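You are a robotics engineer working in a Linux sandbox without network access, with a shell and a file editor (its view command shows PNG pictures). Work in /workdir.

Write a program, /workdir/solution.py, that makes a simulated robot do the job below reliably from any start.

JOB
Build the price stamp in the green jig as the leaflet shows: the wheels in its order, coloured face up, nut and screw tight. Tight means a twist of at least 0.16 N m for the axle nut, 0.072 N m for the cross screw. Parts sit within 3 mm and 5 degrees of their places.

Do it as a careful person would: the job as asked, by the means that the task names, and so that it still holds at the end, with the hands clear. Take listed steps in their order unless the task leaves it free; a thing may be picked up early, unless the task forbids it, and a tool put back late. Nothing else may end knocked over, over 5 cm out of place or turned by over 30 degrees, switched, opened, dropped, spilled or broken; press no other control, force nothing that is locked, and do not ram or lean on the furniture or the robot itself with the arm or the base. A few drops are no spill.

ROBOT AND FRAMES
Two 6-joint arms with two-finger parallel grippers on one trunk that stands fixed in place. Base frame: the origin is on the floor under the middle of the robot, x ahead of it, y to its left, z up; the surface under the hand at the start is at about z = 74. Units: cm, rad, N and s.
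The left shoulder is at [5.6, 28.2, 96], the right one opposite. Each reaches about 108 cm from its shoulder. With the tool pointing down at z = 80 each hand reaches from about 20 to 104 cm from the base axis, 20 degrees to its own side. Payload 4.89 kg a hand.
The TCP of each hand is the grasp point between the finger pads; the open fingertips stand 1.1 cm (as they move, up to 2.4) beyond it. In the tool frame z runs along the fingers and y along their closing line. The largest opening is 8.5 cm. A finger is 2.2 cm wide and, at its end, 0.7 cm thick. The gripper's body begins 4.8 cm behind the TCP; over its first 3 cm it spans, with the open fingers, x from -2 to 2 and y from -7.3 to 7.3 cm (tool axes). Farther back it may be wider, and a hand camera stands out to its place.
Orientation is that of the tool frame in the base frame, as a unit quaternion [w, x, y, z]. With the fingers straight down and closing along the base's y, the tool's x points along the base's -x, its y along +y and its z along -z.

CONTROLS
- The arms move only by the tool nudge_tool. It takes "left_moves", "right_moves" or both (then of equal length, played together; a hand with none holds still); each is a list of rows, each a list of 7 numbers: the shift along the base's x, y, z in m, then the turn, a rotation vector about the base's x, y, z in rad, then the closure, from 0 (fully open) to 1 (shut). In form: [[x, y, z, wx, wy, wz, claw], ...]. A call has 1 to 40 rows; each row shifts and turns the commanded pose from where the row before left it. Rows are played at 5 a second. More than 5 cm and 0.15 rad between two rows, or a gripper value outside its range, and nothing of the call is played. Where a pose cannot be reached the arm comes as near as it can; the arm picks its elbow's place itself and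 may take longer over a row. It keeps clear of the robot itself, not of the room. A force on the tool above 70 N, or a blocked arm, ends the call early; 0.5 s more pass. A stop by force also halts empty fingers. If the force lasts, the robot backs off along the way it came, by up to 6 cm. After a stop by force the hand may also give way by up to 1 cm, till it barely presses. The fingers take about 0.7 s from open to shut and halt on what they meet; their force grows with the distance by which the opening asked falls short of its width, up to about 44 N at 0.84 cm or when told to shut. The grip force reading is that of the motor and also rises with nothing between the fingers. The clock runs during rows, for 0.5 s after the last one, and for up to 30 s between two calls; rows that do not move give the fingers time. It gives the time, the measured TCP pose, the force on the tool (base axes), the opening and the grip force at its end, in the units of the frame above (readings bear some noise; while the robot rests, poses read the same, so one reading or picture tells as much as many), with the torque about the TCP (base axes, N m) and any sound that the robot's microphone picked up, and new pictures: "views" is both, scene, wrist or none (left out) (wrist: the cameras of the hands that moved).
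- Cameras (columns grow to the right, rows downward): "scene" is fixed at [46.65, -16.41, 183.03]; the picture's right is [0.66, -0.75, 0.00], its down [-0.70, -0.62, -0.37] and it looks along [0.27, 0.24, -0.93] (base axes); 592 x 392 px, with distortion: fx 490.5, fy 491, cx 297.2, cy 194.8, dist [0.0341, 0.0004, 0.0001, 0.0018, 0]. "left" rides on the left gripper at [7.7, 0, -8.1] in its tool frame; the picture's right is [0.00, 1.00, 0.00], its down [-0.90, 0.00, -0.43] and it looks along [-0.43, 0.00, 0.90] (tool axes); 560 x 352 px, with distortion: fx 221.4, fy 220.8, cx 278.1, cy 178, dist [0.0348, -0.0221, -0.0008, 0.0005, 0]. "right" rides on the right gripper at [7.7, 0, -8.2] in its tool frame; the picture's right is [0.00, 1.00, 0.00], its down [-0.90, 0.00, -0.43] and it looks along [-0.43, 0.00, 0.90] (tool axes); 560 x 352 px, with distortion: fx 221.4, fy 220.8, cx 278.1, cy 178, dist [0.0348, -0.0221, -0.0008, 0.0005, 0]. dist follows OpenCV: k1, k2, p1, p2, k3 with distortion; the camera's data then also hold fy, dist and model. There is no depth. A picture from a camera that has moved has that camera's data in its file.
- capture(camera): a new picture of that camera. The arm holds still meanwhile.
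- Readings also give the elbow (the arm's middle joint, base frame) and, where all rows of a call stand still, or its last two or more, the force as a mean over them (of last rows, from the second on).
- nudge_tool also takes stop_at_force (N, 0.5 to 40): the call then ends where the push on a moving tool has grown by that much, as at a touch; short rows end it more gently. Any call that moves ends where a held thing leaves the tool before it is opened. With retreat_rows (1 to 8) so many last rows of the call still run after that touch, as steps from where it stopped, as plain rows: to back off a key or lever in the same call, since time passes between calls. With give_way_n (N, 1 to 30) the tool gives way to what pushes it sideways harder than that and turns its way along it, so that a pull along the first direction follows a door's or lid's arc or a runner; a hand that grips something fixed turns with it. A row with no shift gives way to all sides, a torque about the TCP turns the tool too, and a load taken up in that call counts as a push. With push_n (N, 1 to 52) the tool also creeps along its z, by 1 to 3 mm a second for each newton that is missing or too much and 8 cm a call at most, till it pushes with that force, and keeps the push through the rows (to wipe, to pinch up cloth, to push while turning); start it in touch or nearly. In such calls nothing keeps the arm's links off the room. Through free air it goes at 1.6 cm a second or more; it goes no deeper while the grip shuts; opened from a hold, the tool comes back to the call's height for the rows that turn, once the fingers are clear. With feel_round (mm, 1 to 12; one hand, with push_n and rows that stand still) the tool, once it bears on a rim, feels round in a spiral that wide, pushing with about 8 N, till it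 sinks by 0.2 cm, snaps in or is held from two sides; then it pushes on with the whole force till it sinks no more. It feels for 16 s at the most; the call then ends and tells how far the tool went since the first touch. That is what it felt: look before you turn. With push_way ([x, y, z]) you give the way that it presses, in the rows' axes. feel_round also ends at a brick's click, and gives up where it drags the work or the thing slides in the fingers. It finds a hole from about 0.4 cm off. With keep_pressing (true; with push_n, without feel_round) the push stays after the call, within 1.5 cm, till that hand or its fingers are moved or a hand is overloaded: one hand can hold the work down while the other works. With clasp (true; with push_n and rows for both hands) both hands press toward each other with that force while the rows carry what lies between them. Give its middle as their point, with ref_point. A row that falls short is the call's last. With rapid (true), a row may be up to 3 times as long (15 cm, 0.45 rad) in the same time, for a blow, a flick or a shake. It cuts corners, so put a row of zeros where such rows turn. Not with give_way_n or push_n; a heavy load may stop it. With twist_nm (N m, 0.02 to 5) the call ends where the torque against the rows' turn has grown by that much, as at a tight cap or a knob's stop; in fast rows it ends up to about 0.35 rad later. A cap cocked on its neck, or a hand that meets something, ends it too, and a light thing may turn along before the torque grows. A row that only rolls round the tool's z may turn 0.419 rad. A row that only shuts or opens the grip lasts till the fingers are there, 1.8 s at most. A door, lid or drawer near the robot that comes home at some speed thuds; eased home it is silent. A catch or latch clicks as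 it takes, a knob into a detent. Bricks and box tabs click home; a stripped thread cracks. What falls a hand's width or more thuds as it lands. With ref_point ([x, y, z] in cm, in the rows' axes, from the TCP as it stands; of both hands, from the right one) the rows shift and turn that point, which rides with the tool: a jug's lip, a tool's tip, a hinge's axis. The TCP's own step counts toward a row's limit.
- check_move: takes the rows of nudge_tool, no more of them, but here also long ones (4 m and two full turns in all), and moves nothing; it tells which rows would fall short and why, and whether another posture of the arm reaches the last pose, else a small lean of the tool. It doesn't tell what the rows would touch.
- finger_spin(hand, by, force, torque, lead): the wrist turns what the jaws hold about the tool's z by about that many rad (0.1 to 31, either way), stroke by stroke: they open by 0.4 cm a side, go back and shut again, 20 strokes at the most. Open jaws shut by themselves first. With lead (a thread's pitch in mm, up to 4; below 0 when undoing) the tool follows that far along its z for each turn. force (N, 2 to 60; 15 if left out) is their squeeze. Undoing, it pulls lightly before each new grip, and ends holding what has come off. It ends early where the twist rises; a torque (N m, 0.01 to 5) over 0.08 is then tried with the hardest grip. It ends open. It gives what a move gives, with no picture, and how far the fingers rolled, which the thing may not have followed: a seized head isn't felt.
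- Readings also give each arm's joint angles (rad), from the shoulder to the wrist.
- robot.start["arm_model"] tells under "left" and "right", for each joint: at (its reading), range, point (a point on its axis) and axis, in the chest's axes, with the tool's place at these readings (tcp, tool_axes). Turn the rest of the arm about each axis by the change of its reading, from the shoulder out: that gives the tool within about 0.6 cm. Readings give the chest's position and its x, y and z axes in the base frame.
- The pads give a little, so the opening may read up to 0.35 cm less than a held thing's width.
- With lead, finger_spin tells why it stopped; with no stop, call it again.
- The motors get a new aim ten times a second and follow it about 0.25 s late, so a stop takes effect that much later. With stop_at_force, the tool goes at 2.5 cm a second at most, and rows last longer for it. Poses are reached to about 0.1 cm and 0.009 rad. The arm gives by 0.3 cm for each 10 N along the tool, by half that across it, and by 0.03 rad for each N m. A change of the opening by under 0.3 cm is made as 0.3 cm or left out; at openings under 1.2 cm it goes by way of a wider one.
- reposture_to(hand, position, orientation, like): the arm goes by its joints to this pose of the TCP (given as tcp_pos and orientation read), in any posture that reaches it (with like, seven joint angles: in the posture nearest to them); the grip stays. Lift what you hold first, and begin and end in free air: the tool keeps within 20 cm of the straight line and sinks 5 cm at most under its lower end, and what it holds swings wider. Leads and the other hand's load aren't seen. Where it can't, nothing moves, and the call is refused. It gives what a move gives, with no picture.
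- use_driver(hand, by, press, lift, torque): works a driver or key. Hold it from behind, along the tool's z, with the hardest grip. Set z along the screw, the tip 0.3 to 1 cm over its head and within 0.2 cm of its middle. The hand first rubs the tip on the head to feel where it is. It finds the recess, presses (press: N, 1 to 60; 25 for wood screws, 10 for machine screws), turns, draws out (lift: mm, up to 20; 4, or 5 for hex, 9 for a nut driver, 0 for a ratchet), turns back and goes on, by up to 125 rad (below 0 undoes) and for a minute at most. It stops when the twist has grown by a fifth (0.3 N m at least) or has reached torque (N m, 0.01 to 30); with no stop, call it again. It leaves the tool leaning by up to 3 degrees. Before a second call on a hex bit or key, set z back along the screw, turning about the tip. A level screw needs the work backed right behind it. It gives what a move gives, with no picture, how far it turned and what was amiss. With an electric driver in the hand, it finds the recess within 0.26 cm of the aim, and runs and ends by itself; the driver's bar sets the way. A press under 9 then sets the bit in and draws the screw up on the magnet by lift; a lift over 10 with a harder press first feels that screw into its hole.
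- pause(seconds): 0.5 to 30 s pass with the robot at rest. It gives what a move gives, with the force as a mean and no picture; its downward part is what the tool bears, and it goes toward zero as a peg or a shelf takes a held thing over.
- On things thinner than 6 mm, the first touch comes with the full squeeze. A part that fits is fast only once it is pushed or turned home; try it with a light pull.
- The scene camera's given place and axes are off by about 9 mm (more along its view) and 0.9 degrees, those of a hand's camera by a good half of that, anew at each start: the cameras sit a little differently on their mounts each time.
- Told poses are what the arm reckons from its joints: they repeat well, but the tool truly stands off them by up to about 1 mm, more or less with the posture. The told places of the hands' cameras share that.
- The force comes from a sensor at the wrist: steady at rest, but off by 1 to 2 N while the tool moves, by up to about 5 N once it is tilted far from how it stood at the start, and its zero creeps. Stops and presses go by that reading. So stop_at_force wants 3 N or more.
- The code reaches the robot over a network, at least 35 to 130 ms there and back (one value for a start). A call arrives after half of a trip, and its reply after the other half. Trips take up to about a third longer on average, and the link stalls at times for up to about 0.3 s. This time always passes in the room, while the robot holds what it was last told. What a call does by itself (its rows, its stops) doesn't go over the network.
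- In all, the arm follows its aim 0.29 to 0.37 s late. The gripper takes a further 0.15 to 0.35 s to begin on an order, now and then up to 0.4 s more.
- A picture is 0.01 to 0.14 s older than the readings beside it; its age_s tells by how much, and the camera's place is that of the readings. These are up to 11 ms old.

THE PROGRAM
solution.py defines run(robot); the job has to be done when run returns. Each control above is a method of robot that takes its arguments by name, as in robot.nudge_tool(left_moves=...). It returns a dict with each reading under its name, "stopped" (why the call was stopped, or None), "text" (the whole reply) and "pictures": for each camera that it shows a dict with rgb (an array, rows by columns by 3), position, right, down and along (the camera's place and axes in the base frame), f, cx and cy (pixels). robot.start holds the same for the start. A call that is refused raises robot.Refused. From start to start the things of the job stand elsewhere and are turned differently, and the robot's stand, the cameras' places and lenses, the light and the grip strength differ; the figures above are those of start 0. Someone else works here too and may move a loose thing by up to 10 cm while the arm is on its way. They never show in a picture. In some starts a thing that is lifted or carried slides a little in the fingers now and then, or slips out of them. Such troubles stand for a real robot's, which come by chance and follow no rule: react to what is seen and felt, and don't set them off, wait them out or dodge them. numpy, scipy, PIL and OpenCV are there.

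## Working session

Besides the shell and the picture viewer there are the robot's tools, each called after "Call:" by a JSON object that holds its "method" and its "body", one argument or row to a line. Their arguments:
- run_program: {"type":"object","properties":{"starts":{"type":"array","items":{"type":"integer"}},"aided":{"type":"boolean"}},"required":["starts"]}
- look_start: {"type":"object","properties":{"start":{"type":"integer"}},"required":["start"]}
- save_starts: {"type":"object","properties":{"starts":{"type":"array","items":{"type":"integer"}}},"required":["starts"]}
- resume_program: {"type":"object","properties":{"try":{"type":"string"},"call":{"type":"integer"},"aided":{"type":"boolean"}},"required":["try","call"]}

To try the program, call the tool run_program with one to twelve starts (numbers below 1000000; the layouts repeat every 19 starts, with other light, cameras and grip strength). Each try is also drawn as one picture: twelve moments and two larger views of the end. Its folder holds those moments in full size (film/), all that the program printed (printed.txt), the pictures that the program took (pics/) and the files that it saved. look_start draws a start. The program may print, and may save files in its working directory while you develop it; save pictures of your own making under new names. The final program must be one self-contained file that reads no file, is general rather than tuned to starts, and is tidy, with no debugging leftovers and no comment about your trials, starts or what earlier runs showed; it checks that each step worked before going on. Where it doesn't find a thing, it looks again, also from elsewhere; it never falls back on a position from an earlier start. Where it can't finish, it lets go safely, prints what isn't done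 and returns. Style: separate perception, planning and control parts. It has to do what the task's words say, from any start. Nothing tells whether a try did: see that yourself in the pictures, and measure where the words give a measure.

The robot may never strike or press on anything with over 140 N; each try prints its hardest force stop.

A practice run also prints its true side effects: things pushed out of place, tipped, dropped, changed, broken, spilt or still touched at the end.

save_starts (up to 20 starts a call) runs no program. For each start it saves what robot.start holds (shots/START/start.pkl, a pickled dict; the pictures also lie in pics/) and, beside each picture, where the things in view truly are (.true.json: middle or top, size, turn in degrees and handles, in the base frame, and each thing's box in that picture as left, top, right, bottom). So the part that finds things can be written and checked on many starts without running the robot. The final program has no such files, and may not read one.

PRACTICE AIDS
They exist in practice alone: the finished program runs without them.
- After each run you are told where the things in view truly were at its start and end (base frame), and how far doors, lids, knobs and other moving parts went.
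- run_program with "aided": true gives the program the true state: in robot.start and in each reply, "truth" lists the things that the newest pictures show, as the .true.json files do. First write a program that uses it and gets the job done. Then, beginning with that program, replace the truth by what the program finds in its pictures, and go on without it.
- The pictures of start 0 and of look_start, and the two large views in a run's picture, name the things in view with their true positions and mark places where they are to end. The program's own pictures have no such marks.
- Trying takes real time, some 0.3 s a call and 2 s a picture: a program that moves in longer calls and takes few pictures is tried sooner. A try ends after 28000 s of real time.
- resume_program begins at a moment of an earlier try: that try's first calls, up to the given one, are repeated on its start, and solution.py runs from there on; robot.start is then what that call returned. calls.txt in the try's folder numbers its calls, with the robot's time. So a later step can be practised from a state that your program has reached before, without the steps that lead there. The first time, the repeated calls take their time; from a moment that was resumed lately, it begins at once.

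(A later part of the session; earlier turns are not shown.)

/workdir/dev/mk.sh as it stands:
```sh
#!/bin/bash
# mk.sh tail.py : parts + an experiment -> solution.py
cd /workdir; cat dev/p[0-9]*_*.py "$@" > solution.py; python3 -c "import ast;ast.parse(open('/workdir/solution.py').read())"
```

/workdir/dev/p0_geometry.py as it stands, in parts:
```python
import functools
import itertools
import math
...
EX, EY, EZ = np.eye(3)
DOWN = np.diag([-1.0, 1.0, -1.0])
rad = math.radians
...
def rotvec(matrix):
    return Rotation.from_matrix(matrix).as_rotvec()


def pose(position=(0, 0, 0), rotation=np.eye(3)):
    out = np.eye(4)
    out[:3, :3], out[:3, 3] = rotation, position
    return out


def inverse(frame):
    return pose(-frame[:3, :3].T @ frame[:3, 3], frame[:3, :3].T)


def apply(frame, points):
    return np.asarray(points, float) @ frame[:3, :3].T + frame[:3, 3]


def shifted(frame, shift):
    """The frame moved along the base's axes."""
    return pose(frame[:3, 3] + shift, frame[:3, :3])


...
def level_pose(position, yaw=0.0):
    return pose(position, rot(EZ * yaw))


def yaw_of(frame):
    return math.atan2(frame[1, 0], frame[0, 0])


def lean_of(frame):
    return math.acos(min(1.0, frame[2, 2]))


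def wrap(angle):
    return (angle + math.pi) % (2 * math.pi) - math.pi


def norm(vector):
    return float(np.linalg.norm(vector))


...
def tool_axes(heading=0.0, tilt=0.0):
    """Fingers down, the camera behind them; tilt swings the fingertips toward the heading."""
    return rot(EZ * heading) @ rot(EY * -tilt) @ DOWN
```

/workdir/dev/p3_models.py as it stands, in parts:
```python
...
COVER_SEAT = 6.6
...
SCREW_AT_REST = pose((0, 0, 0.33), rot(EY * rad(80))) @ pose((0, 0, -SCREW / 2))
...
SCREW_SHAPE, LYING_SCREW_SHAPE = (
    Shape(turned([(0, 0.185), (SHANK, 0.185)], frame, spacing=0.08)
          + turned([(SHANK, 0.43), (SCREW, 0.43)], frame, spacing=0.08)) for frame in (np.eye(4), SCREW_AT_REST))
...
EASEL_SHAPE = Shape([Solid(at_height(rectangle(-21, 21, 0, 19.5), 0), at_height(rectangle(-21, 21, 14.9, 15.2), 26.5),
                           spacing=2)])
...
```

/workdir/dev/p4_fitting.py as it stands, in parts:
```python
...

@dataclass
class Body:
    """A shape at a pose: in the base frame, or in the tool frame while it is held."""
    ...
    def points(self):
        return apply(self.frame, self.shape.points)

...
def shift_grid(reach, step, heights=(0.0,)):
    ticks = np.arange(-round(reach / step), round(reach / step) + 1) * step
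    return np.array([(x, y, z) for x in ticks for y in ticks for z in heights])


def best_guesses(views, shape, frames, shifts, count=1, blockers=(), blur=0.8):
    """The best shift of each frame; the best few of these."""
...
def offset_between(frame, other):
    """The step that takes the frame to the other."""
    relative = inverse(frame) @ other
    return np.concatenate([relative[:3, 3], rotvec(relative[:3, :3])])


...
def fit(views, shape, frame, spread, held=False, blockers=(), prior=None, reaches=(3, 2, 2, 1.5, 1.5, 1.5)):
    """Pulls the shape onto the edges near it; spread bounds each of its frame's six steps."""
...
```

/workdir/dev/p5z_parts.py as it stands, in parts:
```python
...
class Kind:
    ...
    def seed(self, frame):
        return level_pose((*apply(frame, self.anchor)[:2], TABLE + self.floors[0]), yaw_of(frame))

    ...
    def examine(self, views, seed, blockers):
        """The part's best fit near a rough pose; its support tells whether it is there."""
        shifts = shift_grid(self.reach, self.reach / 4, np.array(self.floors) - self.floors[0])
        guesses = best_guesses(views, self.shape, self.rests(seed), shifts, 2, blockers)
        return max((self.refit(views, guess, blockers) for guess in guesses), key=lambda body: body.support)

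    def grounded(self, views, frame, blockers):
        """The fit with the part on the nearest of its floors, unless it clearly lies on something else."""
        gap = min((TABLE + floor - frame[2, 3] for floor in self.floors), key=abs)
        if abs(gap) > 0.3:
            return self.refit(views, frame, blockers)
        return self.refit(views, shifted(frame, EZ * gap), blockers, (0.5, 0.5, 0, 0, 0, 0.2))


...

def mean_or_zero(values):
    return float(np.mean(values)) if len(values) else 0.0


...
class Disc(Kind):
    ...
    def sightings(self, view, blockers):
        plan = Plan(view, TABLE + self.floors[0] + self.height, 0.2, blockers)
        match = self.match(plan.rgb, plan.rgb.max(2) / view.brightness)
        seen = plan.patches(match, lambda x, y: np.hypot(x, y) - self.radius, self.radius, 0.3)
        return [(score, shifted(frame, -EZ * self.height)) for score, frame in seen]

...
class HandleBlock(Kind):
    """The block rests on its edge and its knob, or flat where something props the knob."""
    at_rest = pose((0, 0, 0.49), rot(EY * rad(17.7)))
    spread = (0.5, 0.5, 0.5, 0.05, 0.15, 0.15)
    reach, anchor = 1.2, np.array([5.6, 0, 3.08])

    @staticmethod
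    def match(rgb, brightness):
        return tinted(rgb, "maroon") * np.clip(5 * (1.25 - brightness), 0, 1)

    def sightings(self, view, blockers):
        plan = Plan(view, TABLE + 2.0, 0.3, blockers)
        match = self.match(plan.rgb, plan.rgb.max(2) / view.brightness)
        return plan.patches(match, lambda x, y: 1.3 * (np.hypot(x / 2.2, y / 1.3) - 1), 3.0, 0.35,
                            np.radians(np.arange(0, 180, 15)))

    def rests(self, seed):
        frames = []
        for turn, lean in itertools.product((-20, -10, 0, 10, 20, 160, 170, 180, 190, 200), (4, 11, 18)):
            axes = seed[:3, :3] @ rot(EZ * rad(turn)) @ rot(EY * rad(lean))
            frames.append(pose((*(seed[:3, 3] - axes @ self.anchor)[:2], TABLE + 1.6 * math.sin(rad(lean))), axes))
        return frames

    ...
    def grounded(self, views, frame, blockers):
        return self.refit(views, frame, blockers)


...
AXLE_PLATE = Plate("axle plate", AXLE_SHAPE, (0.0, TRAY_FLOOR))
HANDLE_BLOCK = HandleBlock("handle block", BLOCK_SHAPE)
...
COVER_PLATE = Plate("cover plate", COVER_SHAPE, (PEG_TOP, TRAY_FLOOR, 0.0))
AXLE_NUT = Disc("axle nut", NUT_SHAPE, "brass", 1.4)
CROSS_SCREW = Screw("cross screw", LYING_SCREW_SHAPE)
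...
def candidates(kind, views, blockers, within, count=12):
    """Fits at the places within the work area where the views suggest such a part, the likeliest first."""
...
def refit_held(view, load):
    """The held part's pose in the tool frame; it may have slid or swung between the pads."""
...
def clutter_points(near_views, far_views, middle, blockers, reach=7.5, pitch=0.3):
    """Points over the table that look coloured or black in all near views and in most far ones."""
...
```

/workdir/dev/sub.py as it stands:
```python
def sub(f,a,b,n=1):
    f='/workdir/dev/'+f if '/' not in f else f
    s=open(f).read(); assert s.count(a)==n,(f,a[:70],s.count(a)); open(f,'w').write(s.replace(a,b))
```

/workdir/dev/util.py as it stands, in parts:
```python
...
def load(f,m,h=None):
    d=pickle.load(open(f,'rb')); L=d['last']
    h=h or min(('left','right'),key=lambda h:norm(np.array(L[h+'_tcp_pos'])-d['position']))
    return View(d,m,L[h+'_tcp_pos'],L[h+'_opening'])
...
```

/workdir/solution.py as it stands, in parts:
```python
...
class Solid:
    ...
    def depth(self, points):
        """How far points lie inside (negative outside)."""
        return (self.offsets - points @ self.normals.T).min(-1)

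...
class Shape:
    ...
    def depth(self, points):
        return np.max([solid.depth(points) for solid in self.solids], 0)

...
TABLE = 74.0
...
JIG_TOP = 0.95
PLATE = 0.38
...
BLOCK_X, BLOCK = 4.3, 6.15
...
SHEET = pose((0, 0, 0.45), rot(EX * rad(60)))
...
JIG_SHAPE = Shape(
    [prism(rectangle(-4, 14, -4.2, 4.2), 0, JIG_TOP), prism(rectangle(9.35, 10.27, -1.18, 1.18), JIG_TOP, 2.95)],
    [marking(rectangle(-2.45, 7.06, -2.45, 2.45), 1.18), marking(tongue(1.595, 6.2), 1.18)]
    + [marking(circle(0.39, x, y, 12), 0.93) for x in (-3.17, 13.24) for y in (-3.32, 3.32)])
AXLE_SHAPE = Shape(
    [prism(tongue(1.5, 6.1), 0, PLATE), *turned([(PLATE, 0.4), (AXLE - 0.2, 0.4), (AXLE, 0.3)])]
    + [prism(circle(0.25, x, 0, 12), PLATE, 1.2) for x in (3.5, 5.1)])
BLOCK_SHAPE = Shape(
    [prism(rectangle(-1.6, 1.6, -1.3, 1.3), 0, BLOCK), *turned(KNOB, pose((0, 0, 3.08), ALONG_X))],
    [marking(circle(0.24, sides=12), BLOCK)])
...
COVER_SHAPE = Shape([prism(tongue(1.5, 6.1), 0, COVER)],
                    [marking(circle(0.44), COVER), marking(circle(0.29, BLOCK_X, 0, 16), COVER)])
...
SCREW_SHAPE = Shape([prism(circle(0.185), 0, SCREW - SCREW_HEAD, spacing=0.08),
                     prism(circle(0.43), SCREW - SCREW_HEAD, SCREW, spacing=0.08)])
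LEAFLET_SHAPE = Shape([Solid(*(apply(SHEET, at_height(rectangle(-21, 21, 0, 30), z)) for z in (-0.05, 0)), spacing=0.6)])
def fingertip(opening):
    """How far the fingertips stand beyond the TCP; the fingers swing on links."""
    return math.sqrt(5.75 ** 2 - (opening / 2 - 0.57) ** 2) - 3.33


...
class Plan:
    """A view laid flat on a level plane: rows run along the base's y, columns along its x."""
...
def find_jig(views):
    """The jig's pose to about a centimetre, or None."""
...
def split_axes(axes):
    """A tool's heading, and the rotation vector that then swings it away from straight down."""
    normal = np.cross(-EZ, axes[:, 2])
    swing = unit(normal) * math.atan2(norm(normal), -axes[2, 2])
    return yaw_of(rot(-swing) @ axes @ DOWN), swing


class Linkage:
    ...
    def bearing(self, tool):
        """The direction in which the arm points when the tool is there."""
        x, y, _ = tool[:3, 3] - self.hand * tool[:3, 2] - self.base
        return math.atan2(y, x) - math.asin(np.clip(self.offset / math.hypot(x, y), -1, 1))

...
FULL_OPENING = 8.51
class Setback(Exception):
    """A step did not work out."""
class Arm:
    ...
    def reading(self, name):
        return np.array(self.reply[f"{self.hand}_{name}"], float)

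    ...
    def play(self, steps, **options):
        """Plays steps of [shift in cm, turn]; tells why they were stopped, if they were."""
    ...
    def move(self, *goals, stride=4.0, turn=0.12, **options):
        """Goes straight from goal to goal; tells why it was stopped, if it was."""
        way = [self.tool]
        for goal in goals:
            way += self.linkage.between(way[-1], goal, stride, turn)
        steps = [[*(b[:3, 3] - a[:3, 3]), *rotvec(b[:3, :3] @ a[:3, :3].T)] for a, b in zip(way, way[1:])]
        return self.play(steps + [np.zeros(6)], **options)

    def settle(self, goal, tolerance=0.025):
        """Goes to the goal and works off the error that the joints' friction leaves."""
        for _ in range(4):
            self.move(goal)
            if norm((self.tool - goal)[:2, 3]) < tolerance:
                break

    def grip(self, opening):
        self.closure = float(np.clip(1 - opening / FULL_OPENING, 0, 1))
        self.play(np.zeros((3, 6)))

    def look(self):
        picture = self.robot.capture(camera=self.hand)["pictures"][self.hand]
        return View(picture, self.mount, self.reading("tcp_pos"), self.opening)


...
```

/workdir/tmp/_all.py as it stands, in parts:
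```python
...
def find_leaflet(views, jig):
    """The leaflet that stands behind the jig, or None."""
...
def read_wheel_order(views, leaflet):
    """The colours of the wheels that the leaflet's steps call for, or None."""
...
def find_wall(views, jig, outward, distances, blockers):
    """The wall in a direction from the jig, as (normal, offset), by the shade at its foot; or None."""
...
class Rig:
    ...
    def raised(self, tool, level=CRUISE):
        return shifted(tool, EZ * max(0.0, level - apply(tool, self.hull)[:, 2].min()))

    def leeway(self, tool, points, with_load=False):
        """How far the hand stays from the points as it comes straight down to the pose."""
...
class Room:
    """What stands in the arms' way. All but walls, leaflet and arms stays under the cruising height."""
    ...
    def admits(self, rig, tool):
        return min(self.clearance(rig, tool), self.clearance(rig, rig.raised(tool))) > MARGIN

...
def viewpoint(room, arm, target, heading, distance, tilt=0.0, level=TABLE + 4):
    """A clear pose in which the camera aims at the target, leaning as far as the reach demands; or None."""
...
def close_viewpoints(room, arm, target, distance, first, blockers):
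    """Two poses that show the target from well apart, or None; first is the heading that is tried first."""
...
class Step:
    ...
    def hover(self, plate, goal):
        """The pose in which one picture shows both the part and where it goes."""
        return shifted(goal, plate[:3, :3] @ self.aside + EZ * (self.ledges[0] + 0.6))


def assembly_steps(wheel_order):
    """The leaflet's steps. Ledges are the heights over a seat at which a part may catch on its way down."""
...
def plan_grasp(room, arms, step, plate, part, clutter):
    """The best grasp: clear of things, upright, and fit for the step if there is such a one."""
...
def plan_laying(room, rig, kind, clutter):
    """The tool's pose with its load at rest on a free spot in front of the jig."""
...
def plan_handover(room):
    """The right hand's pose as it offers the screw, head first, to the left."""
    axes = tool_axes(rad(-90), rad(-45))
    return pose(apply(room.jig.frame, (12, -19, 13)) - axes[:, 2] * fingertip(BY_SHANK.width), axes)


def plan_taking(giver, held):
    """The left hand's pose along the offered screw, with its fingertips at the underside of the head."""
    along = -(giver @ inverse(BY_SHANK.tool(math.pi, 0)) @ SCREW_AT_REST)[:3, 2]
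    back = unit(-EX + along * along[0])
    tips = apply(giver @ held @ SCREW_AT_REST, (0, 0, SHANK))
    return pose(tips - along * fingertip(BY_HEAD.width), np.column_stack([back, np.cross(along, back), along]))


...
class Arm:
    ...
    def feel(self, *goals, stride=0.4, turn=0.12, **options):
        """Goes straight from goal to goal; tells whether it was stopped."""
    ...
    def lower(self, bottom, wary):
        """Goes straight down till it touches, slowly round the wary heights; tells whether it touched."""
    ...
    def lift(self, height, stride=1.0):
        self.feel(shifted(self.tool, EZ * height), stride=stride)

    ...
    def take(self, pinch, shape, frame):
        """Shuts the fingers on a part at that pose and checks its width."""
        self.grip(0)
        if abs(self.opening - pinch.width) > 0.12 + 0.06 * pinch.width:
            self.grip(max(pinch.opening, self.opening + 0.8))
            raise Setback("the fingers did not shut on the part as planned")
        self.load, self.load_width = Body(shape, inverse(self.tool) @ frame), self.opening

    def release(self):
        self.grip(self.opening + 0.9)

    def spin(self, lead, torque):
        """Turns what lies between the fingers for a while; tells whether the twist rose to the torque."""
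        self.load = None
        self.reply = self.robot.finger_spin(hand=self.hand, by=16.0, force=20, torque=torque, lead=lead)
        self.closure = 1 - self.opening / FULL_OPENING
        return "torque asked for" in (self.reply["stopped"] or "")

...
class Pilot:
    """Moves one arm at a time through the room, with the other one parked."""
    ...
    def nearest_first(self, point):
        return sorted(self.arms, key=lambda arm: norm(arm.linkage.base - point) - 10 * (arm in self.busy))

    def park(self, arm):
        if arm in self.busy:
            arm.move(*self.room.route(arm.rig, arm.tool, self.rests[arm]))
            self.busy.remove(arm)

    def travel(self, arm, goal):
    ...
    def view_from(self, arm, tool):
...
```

```bash
cd /workdir && python3 - <<'EOF'
exec(open('/workdir/dev/sub.py').read())
f='p5z_parts.py'
sub(f,'''itertools.product((-20, -10, 0, 10, 20, 160, 170, 180, 190, 200), (4, 11, 18))''','''itertools.product(range(0, 360, 12), (6, 17))''')
sub(f,"plan = Plan(view, TABLE + 2.0, 0.3, blockers)","plan = Plan(view, TABLE + 2.0, 0.3, all_but_jig(blockers))")
sub(f,"plan = Plan(view, TABLE + self.floors[0] + self.height, 0.2, blockers)","plan = Plan(view, TABLE + self.floors[0] + self.height, 0.2, all_but_jig(blockers))")
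sub(f,'''def mean_or_zero(values):''','''def all_but_jig(blockers):
    """Coloured parts can be made out even where they lie on the jig."""
    return [body for body in blockers if body.shape is not JIG_SHAPE]


def mean_or_zero(values):''')
sub(f,'''    reach, anchor = 1.2, np.array([5.6, 0, 3.08])
''','''    floors = (0.0,)
    reach, anchor = 1.2, np.array([5.6, 0, 3.08])
''')
EOF
cat > dev/p9_control.py <<'EOF'
# ======================================================================================
# Control: looking round
# ======================================================================================

# Where each hand surveys from: offsets from the jig's middle, heading and tilt (degrees)
SURVEY = {"left": [(-25, 0, 0, 0), (-2, 3, 0, 0), (-2, 28, 0, 0), (8, 35, 15, 20), (-25, 28, 0, 0), (-20, 30, 75, 20)],
          "right": [(-25, -5, 0, 0), (-2, -8, 0, 0), (-2, -28, 0, 0), (8, -38, 0, 20), (-2, -46, 0, 0), (-25, -35, 0, 0)]}
# How the jig is viewed for calibration: heading, tilt, distance, and aim to the side
CALIBRATION = [(0, 0, 32, 0), (0, 0, 23, -10), (0, 0, 23, 10), (0, 25, 26, 0),
               (60, 0, 23, 0), (100, 0, 30, 0), (-60, 0, 23, 0), (-100, 0, 30, 0)]


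class Scout:
    """Takes the cameras round and finds things with them."""

    def __init__(self, pilot):
        self.pilot, self.room, self.arms = pilot, pilot.room, pilot.arms
        self.survey_views, self.taken = [], []

    def get_bearings(self):
        """Finds the jig, the leaflet and the walls, and calibrates both cameras on the jig."""
        views, jig, leaflet = [], None, None
        for x, y, z in ((48, 24, 104), (44, 14, 110), (54, 30, 108)):
            for arm in self.arms:
                for tool in (pose((x, y * arm.side, z), DOWN),
                             pose((x + 4, y * arm.side, z), tool_axes(rad(-15 * arm.side), rad(28)))):
                    views.append(self.pilot.view_from(arm, tool))
            jig = find_jig(views) if jig is None else jig
            leaflet = None if jig is None else find_leaflet(views[1::2], jig)
            if leaflet is not None:
                break
        else:
            raise Setback("the jig and its leaflet were not found")
        self.room.jig, self.room.easels = Body(JIG_SHAPE, jig), [Body(EASEL_SHAPE, leaflet)]
        for arm in reversed(self.arms):
            views += self.calibrate(arm)
        self.room.easels = [Body(EASEL_SHAPE, fit(views, LEAFLET_SHAPE, leaflet, (2, 2, 0.1, 0.005, 0, 0.1),
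                                                  reaches=(8, 6, 4, 3, 2, 2)).frame)]
        walls = (find_wall(views, self.room.jig.frame, outward, np.arange(near, far, 0.3), self.room.easels)
                 for outward, near, far in ((-EX, 35, 85), (EY, 20, 60)))
        self.room.walls = [(normal, offset - 1) for normal, offset in filter(None, walls)]

    def calibrate(self, arm):
        views = []
        for further in (0, 4):
            middle = apply(self.room.jig.frame, (5, 0, 1))
            tools = (viewpoint(self.room, arm, middle + EY * aside, rad(heading), distance + further, rad(tilt), CRUISE + 1)
                     for heading, tilt, distance, aside in CALIBRATION)
            views += [self.pilot.view_from(arm, tool) for tool in tools if tool is not None]
            jig = calibrate(views, self.room.jig.frame) if len(views) > 3 else None
            if jig and jig.support > 0.5:
                self.room.jig = jig
                return views
        raise Setback(f"the {arm.hand} camera could not be calibrated on the jig")

    def read_leaflet(self):
        leaflet, arm = self.room.easels[0].frame, self.arms[0]
        for heading, distance in ((0, 36), (-15, 32), (15, 42)):
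            tool = viewpoint(self.room, arm, apply(leaflet @ SHEET, (3, 17, 1)), rad(heading), distance, rad(30), CRUISE)
            if tool is not None:
                view = self.pilot.view_from(arm, tool)
                order = read_wheel_order([view], fit([view], LEAFLET_SHAPE, leaflet, (1, 1, 0.1, 0.005, 0, 0.05)).frame)
                if order:
                    return order
        raise Setback("the order of the wheels could not be read from the leaflet")

    def survey(self, height=98.0, shift=(0.0, 0.0)):
        middle = apply(self.room.jig.frame, (5, 0, 0))[:2] + shift
        self.survey_views, self.taken = [], []
        for arm in sorted(self.arms, key=lambda arm: arm not in self.pilot.busy):
            for x, y, heading, tilt in SURVEY[arm.hand]:
                tools = (pose((*(middle + (x - back, y - arm.side * back)), height), tool_axes(rad(heading), rad(tilt)))
                         for back in (0, 4, 8, 12))
                tool = next((tool for tool in tools if self.room.admits(Rig(arm, FULL_OPENING), tool)), None)
                if tool is not None:
                    self.survey_views.append(self.pilot.view_from(arm, tool))

    def close_views(self, target, distance, blockers, heading=None):
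        for arm in self.pilot.nearest_first(target):
            first = arm.linkage.bearing(pose(target, DOWN)) - rad(35) if heading is None else heading
            tools = close_viewpoints(self.room, arm, target, distance, first, blockers)
            if tools:
                return [self.pilot.view_from(arm, tool) for tool in tools]
        return []

    def inspect(self, kind, lead, follow=True):
        """Looks closely at a lead, and round it if the part has been moved; gives (part, views) or None."""
        blockers = self.room.blockers(self.room.strays.get(kind))
        views = self.close_views(lead.middle, kind.distance, all_but_jig(blockers))
        if not views:
            return None
        part = kind.grounded(views, kind.examine(views, kind.seed(lead.frame), blockers).frame, blockers)
        if part.support > kind.least_support:
            return part, views
        nearby = candidates(kind, views[-1:], blockers, self.room.holds, 4) if follow else []
        if nearby and nearby[0].support > kind.least_support - 0.1:
            return self.inspect(kind, nearby[0], False)
        return None

    def searches(self, kind, near):
        """Sets of views to search, with what stood in them and is gone: near a point, then ever new surveys."""
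        if near is not None:
            yield self.close_views(np.array([*near[:2], TABLE + 1.0]), 28, []), []
        if kind is not CROSS_SCREW:
            yield self.survey_views, self.taken
        for height, shift in ((93, (0, 0)), (99, (-7, 6)), (91, (5, -6))):
            self.survey(height, shift)
            yield self.survey_views, []

    def find(self, kind, lead=None, near=None):
        """A loose part of that kind, and the close views that show it."""
        found = lead and self.inspect(kind, lead)
        searches = self.searches(kind, near)
        while not found:
            views, gone = next(searches, (None, None))
            if views is None:
                raise Setback(f"no {kind.name} was found")
            blockers = self.room.blockers(self.room.strays.get(kind)) + gone
            leads = [body for body in candidates(kind, views, blockers, self.room.holds)[:4] if body.support > 0.33]
            found = next(filter(None, (self.inspect(kind, body) for body in leads)), None)
        if kind in self.room.strays:
            self.room.strays[kind] = found[0]
        return found

    def check(self, part, rise=0.0):
        """Where a part of the stamp truly sits; it is sought up to that far above its pose."""
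        blockers = self.room.blockers(part)
        views = self.close_views(part.middle, 21, [], yaw_of(self.room.jig.frame) + rad(55))
        shifts = shift_grid(0.15, 0.15, np.arange(-0.15, rise + 0.2, 0.15))
        guess = best_guesses(views, part.shape, [part.frame], shifts, blockers=blockers)[0]
        return fit(views, part.shape, guess, (0.2, 0.2, 0.2, 0.02, 0.02, 0.1), blockers=blockers), views


# ======================================================================================
# Control: building the stamp
# ======================================================================================

ATTEMPTS = 8
NUT_TWIST, SCREW_TWIST = 0.22, 0.1
PECKS = [np.array([radius * math.cos(angle), radius * math.sin(angle), 0])
         for radius, start in ((1, 0), (1.73, 30), (2, 0)) for angle in np.radians(start + np.array([0, 180, 60, 240, 120, 300]))]


class Builder:
    def __init__(self, robot):
        self.left, self.right = self.arms = [Arm(robot, hand) for hand in ("left", "right")]
        self.room = Room()
        self.pilot = Pilot(self.arms, self.room)
        self.scout = Scout(self.pilot)
        self.plate = None
        self.undone = ["the whole stamp"]

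    def build(self):
        self.scout.get_bearings()
        steps = assembly_steps(self.scout.read_leaflet())
        self.undone = [step.kind.name for step in steps] + ["squaring the handle"]
        self.plate = self.room.jig.frame @ pose((0, 0, JIG_TOP + 0.02))
        self.scout.survey()
        self.clear_the_jig(*steps[:2])
        for step in steps:
            self.persist(step, self.mount)
            if step.kind is AXLE_NUT:
                self.tighten(BY_NUT, 0.8, 1.25, NUT_TWIST)
            elif step.kind is CROSS_SCREW:
                self.tighten(BY_HEAD_FROM_ABOVE, 0.56, 0.8, SCREW_TWIST)
            self.undone.pop(0)
        self.square_handle()
        self.undone.pop(0)

    def clear_the_jig(self, plate_step, block_step):
        """Notes where the two tall parts stand, and takes the block away if it lies on the jig."""
        for kind in (AXLE_PLATE, HANDLE_BLOCK):
            self.room.strays[kind], _ = self.scout.find(kind)
        if plate_step.kind.shape.depth(apply(inverse(self.plate), self.room.strays[HANDLE_BLOCK].points) * (1, 1, 0.05)).max() > -1.5:
            self.persist(block_step, None)

    def persist(self, step, mount):
        """Gets a part and mounts it, or lays it aside; after a setback it is sought anew."""
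        lead, near, touched = self.room.strays.get(step.kind), None, np.zeros((0, 3))
        for _ in range(ATTEMPTS):
            part, views = self.scout.find(step.kind, lead, near)
            blockers = [*self.room.easels, part]
            clutter = clutter_points(views, self.scout.survey_views, part.middle, blockers)
            lead, near = part, None
            try:
                grasp = plan_grasp(self.room, self.pilot.nearest_first(part.middle), step, self.plate, part,
                                   np.vstack([clutter, touched]))
                if not self.pick(step.kind, part, grasp):
                    touched = np.vstack([touched, self.back_off(grasp)])
                elif mount and grasp.direct:
                    return mount(step, self.hand_over() if step.kind is CROSS_SCREW else grasp.arm)
                else:
                    lead = self.lay_down(step.kind, grasp.arm)
                    if not mount:
                        return None
            except Setback as setback:
                print(f"{step.kind.name}: {setback}; trying again")
                lead, near = self.recover(step.kind, lead)
        raise Setback(f"the {step.kind.name} could not be fitted")

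    def recover(self, kind, lead):
        """Empties the hands; tells where to look for the part: (a lead, a point)."""
        near = None
        for arm in self.arms:
            if arm.load:
                with contextlib.suppress(Setback):
                    lead = self.lay_down(kind, arm)
            if arm.lost_at is not None:
                lead, near, arm.lost_at = None, arm.lost_at, None
        return lead, near

    def pick(self, kind, part, grasp):
        """Takes the part up; False if the fingers met something on their way down."""
        arm, pinch, level = grasp.arm, grasp.pinch, grasp.tool[2, 3]
        above = shifted(grasp.tool, EZ * (part.points[:, 2].max() - apply(part.frame, pinch.point)[2] + 2.2))
        self.pilot.travel(arm, Rig(arm, pinch.opening).raised(above))
        arm.grip(pinch.opening)
        self.pilot.travel(arm, above)
        arm.settle(above)
        again = kind.refit([arm.look()], part.frame, self.room.blockers(part), (0.1, 0.1, 0.02, 0, 0, 0.02))
        if again.support < 0.4 * kind.least_support or norm(again.middle - part.middle) > 0.35:
            raise Setback("it is no longer where it was seen")
        touched = arm.lower(level - 0.35 * pinch.on_floor, [level])
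        if touched and arm.tool[2, 3] > level + 0.25:
            return False
        if touched:
            arm.play([[0, 0, 0.07, 0, 0, 0]])
        arm.take(pinch, part.shape, part.frame)
        self.scout.taken.append(part)
        self.room.strays.pop(kind, None)
        arm.lift(2.0, 0.5)
        return True

    @staticmethod
    def back_off(grasp):
        """Lifts the hand off what it met; gives points there for the next plan to avoid."""
        arm, half = grasp.arm, grasp.arm.opening / 2
        tips = apply(arm.tool, [(0, side * (half + 0.35), fingertip(arm.opening)) for side in (-1, 1)])
        arm.lift(2.0)
        return tips

    def lay_down(self, kind, arm):
        """Lays the load on a free spot in front of the jig, within reach of both hands."""
        middle = apply(self.room.jig.frame, (3, -20, 0))
        clutter = clutter_points([], self.scout.survey_views, middle, self.room.easels + self.scout.taken, 24, 0.6)
        if arm.load.shape is SCREW_SHAPE:
            arm.load = Body(LYING_SCREW_SHAPE, arm.load.frame @ inverse(SCREW_AT_REST))
        for _ in range(3):
            goal = plan_laying(self.room, arm.rig, kind, clutter)
            self.pilot.travel(arm, shifted(goal, EZ * 3))
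            arm.lower(goal[2, 3] - 0.5, [goal[2, 3]])
            part = Body(kind.shape, arm.tool @ arm.load.frame)
            if arm.tool[2, 3] < goal[2, 3] + 0.8:
                break
            clutter = np.vstack([clutter, part.points])
            arm.lift(2.0)
        else:
            arm.lower(goal[2, 3] - 0.5, [goal[2, 3]])
        arm.release()
        arm.lift(2.0)
        if kind in (AXLE_PLATE, HANDLE_BLOCK):
            self.room.strays[kind] = part
        return part

    def hand_over(self):
        """The right hand offers the screw by its shank, and the left takes it by its head."""
        left, right = self.left, self.right
        self.pilot.travel(right, plan_handover(self.room))
        right.load = refit_held(right.look(), right.load)
        goal = plan_taking(right.tool, right.load.frame)
        left.grip(BY_HEAD.opening)
        self.pilot.busy.add(left)
        try:
            left.move(goal @ pose((0, 0, -14)), goal @ pose((0, 0, -5)))
            left.move(goal @ pose((0, 0, -0.9)), stride=0.5, stop_at_force=6)
            left.settle(goal @ pose((0, 0, -0.9)))
            left.feel(goal, stride=0.1, stop_at_force=4)
            left.take(BY_HEAD, SCREW_SHAPE, right.tool @ right.load.frame @ SCREW_AT_REST)
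            right.release()
            left.feel(left.tool @ pose((0, 0, -2.5)), stride=0.5)
            right.move(right.tool @ pose((0, 0, -8)))
        finally:
            left.move(goal @ pose((0, 0, -14)))
        return left

    def aim(self, step, arm):
        """From one picture of the load and the stamp: the tool's pose with the load in its seat."""
        view = arm.look()
        arm.load = refit_held(view, arm.load)

        def refit(body):
            blockers = [*self.room.blockers(body), Body(arm.load.shape, view.tool @ arm.load.frame)]
            return fit([view], body.shape, body.frame, (0.3, 0.3, 0.01, 0, 0, 0.01), blockers=blockers)

        stamp = {body.shape: body for body in self.room.stamp}
        if step.kind is AXLE_PLATE:
            plate = refit(self.room.jig).frame @ pose((0, 0, JIG_TOP + 0.02))
        elif step.kind is CROSS_SCREW:
            plate = refit(stamp[COVER_SHAPE]).frame @ pose((0, 0, -COVER_SEAT))
        else:
            plate = refit(stamp[AXLE_SHAPE]).frame
        if step.kind is COVER_PLATE:
            x, y, _ = (refit(stamp[BLOCK_SHAPE]).frame - plate)[:3, 3]
            plate = level_pose(plate[:3, 3], math.atan2(y, x))
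        return step.goal(plate, arm.load.frame)

    def mount(self, step, arm):
        """Brings the load into its seat, lets go, and checks that it sits there."""
        for _ in range(2):
            self.pilot.travel(arm, step.hover(self.plate, step.goal(self.plate, arm.load.frame)))
            goal = self.aim(step, arm)
            if arm.load.support < 0.3 or lean_of(goal @ pose(rotation=DOWN)) > rad(25):
                raise Setback("it has shifted in the fingers")
            height = self.feel_in(step, arm, goal)
            if height < 0.2 or (step.seat[0] == 0 and height < step.ledges[0] - 1):
                break
            arm.lift(2.0)
        else:
            raise Setback("it would not go in")
        seat = self.plate @ pose(step.seat)
        part = Body(arm.load.shape, level_pose(seat[:3, 3], yaw_of(arm.tool @ arm.load.frame)))
        self.room.stamp.append(part)
        if step.kind in (AXLE_NUT, CROSS_SCREW):
            part.frame[:3, 3] = (arm.tool @ arm.load.frame)[:3, 3]
            return
        arm.release()
        arm.lift(step.ledges[0] + 1 - height, 0.7)
        seen, _ = self.scout.check(part, step.ledges[0])
        offset = offset_between(part.frame, seen.frame)
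        if seen.support > 0.4 and norm(offset[:3]) < 0.27 and norm(offset[3:5]) < rad(3.5):
            part.frame = level_pose((*seen.frame[:2, 3], seat[2, 3]), yaw_of(seen.frame))
        elif seen.support > 0.4 or height > 0.2:
            self.room.stamp.pop()
            raise Setback("it does not sit in its place")
        if step.kind is AXLE_PLATE:
            self.plate = part.frame

    @staticmethod
    def feel_in(step, arm, goal):
        """Lowers the load; where it catches it is tried round about. Gives the height at which it ends."""
        level, wary = step.ledges[0] + 0.5, [goal[2, 3] + ledge for ledge in (*step.ledges, 0)]
        spot, pecks = shifted(goal, EZ * level), iter(())
        while True:
            arm.settle(spot)
            arm.lower(goal[2, 3] - 0.3, wary)
            height = (arm.tool - goal)[2, 3]
            if height < 0.2:
                return height
            if height < level - 0.2:
                entered = height < step.ledges[0] - 0.2
                level, middle = height, pose(arm.tool[:3, 3], goal[:3, :3])
                pecks = iter(PECKS[:6] if entered and step.seat[0] == 0 else PECKS)
                pitch = 0.07 if entered else 0.12
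            offset = next(pecks, None)
            if offset is None:
                return height
            arm.play([[0, 0, 0.25, 0, 0, 0]])
            spot = shifted(middle, offset * pitch + EZ * 0.25)

    def tighten(self, pinch, travel, lead, torque):
        """Screws down the part that was just set on its thread, and checks that it is home."""
        part, arm = self.room.stamp[-1], next(arm for arm in self.arms if arm.load)
        axis = level_pose(part.frame[:3, 3], split_axes(arm.tool[:3, :3])[0])
        arm.release()
        arm.settle(axis @ pinch.tool(0, 0))
        if not any(arm.spin(lead, torque) for _ in range(7)):
            raise Setback("the thread did not draw tight")
        arm.lift(3.0)
        part.frame = shifted(part.frame, -EZ * travel)
        seen, _ = self.scout.check(part, travel)
        if seen.support > 0.4 and seen.frame[2, 3] > part.frame[2, 3] + 0.3:
            raise Setback("the thread bound before it was home")

    def square_handle(self):
        """Tightening drags the block round on its pins; a pinch at the knob sets it straight again."""
        block = next(body for body in self.room.stamp if body.shape is BLOCK_SHAPE)
        straight = level_pose(self.plate[:3, 3], yaw_of(self.room.jig.frame)) @ pose((BLOCK_X, 0, PLATE))
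        for _ in range(3):
            block.frame = self.scout.check(block)[0].frame
            if abs(wrap(yaw_of(block.frame) - yaw_of(straight))) < rad(1.8):
                return
            arm, goal = self.left, straight @ BY_KNOB.tool(math.pi, 0)
            self.pilot.travel(arm, Rig(arm, BY_KNOB.opening).raised(goal))
            arm.grip(BY_KNOB.opening)
            self.pilot.travel(arm, shifted(goal, EZ * 3))
            arm.settle(shifted(goal, EZ * 3))
            arm.lower(goal[2, 3], [goal[2, 3]])
            arm.grip(0)
            arm.release()
            arm.lift(3.0)
        if abs(wrap(yaw_of(self.scout.check(block)[0].frame) - yaw_of(straight))) > rad(4):
            raise Setback("the handle block stays askew")

    def stand_back(self):
        """Sets down whatever is still held, and takes both hands out of the way."""
        for arm in self.arms:
            with contextlib.suppress(Setback):
                if arm.load:
                    arm.lower(arm.tool[2, 3] + TABLE - apply(arm.tool, arm.load.points)[:, 2].min() - 0.5, [])
                    arm.release()
                self.pilot.park(arm)


def run(robot):
    builder = Builder(robot)
    try:
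        builder.build()
        print("The stamp is built.")
    except (Setback, robot.Refused) as trouble:
        print(f"Stopped: {trouble}. Not done: {', '.join(builder.undone)}.")
    builder.stand_back()
EOF
python3 - <<'EOF'
exec(open('/workdir/dev/sub.py').read())
sub('p0_geometry.py','import functools\n','import contextlib\nimport functools\n')
sub('p4_fitting.py','@dataclass\nclass Body','@dataclass(eq=False)\nclass Body')
EOF
cat > tmp/dbg.py <<'EOF'


# ---- dev logging (not part of the final program)
import pickle, time, builtins, traceback
np.set_printoptions(precision=2,suppress=True,linewidth=200)
_log=open('log.txt','w'); _S={'t':0,'truth':{},'n':0,'views':[]}
def LOG(*a): builtins.print('%6.0f #%d'%(_S['t'],_S['n']),*a,file=_log,flush=True)
def print(*a): builtins.print(*a); LOG('PRINT',*a)
def show(F): return '%s y%.1f l%.1f'%(F[:3,3],np.degrees(yaw_of(F)),np.degrees(lean_of(F)))
def showt(T): h,s=split_axes(T[:3,:3]); return '%s h%.0f t%.0f'%(T[:3,3],np.degrees(h),np.degrees(norm(s)))
class Rec:
    def __init__(s,robot): s.r=robot; s.start=robot.start; s.Refused=robot.Refused
    def __getattr__(s,k):
        def f(**kw):
            r=getattr(s.r,k)(**kw); _S['n']+=1; _S['t']=r.get('t',_S['t'])
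            st=r.get('stopped')
            if st and 'changed by as much' not in st: LOG('   STOP',k,st[:150])
            for line in r.get('text','').split('\n'):
                if any(w in line.lower() for w in ('sound','heard','thud','click','crack','short')): LOG('   TEXT',line[:200])
            if k=='finger_spin':
                h=kw['hand']; LOG('   spin',r.get('fingers rolled'),r.get('strokes'),r[h+'_tcp_pos'],r[h+'_wrist_force'],r[h+'_torque'])
            if r.get('truth'): _S['truth']=r['truth']
            return r
        return f
def wrapm(owner,name,after=None,before=None):
    old=getattr(owner,name) if not isinstance(owner,dict) else owner[name]
    static=not isinstance(owner,dict) and isinstance(owner.__dict__[name],staticmethod)
    def new(*a,**k):
        if before: before(*a,**k)
        t0=time.process_time()
        r=old(*a,**k)
        _S['dt']=time.process_time()-t0
        if after: after(r,*a,**k)
        return r
    if isinstance(owner,dict): owner[name]=new
    else: setattr(owner,name,staticmethod(new) if static else new)
def near_truth(p):
    if not _S['truth']: return ''
    t=min(_S['truth'],key=lambda t:norm(np.array(t['centre'])-p)); return '| true %s %s y%s l%s'%(t['name'],t['centre'],t['yaw'],t['tilt'])
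def _look(v,arm):
    v.hand=arm.hand; v.n=_S['n']
    pickle.dump(dict(rgb=np.clip(v.rgb,0,255).astype(np.uint8),tool=v.tool,opening=v.opening,focal=v.focal,centre=v.centre,dist=v.dist,true=v.mount.true,told=v.mount.told,load=arm.load and arm.load.frame,truth=_S['truth']),open('w%04d.pkl'%v.n,'wb'))
_G=globals()
wrapm(Arm,'look',_look)
wrapm(Arm,'take',lambda r,a,p,s,f:LOG('  took',a.hand,a.opening,'gf',a.reading('gripper_force')),lambda a,p,s,f:LOG('  at',showt(a.tool)))
wrapm(Arm,'lower',lambda r,a,b,w:LOG('    lower','touch' if r else 'free',a.tool[:3,3],'over last %.2f'%(a.tool[2,3]-w[-1]) if w else '','op',a.opening))
wrapm(Scout,'get_bearings',lambda r,s:LOG('jig',show(s.room.jig.frame),'%.2f'%s.room.jig.support,'easel',show(s.room.easels[0].frame),'walls',[round(o,1) for n,o in s.room.walls]))
wrapm(Scout,'read_leaflet',lambda r,s:LOG('order',r))
wrapm(Scout,'survey',lambda r,s,*a:LOG('survey',a,[v.n for v in s.survey_views]))
wrapm(Kind,'grounded',lambda r,k,vs,*a:LOG(' seen',k.name,show(r.frame),'s%.2f'%r.support,[v.n for v in vs],near_truth(r.middle)))
wrapm(HandleBlock,'grounded',lambda r,k,vs,*a:LOG(' seen',k.name,show(r.frame),'s%.2f'%r.support,[v.n for v in vs],near_truth(r.middle)))
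wrapm(Kind,'refit',lambda r,k,vs,f,b,sp=None:sp and sp[0]==.1 and LOG('  again',(r.frame-f)[:3,3],'s%.2f'%r.support))
wrapm(Scout,'check',lambda r,s,p,*a:LOG('  check',show(r[0].frame),'off',offset_between(p.frame,r[0].frame)[:3],'s%.2f'%r[0].support,[v.n for v in r[1]],near_truth(r[0].middle)))
wrapm(_G,'candidates',lambda r,k,vs,*a:LOG(' leads',k.name,len(vs),[(np.round(b.middle[:2]).tolist(),round(b.support,2)) for b in r[:4]],'%.0fs'%_S['dt']))
wrapm(_G,'plan_grasp',lambda g,room,arms,step,plate,part,cl:LOG(' grasp',g.arm.hand,showt(g.tool),'w',g.pinch.width,'direct' if g.direct else 'STAGE','leeway %.2f'%Rig(g.arm,g.pinch.opening).leeway(g.tool,np.vstack([room.points(part),cl])),len(cl),'%.1fs'%_S['dt']))
wrapm(_G,'plan_laying',lambda r,*a:LOG(' lay at',showt(r),'%.1fs'%_S['dt']))
wrapm(_G,'refit_held',lambda r,v,l:LOG('  held',v.n,(r.frame-l.frame)[:3,3],np.degrees(rotvec(r.frame[:3,:3]@l.frame[:3,:3].T)),'s%.2f'%r.support))
wrapm(Builder,'aim',lambda r,b,step,arm:LOG('  goal',showt(r),'seat',show(r@arm.load.frame)))
wrapm(Builder,'persist',None,lambda b,step,m:LOG('STEP',step.kind.name,'' if m else 'aside'))
_run=run
def run(robot):
    try: _run(Rec(robot))
    except Exception: LOG(traceback.format_exc()); raise
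EOF
export OMP_NUM_THREADS=1 OPENBLAS_NUM_THREADS=1
dev/mk.sh tmp/dbg.py; python3 -m pyflakes solution.py 2>/dev/null | head
(python3 tmp/t21.py H 'range(0,10)' t > tmp/o1 2>&1 & python3 tmp/t21.py H 'range(10,19)' > tmp/o2 2>&1; wait); cat tmp/o1 tmp/o2 | sed 's/([-0-9.,]*)//g' | tr '\n' ';'
```

```text
 0 |H 0.82* 0.21 0.11* 9s; 1 |H 0.81* 0.11* 0.10 8s; 2 |H 0.78* 0.27 0.20 8s; 3 |H 0.82* 0.35 0.11 8s; 4 |H 0.81* 0.07 0.03 5s; 5 |H 0.91* 0.37 0.19 10s; 6 |H 0.82* 0.75* 0.26 9s; 7 |H 0.73* 0.13 0.12 6s; 8 |H 0.86* 0.67* 0.27 8s; 9 |H 0.84* 0.29 0.27 8s;10 |H 0.63* 0.21 0.10 ;11 |H 0.77* 0.23 0.20 ;12 |H 0.83* 0.31 0.26 ;13 |H 0.75* 0.49* 0.14 ;14 |H 0.87* 0.39 0.10 ;15 |H 0.65* 0.33 0.17 ;16 |H 0.72* 0.32 0.20 ;17 |H 0.78* 0.19 0.10 ;18 |H 0.80* 0.12 0.10 ;
```

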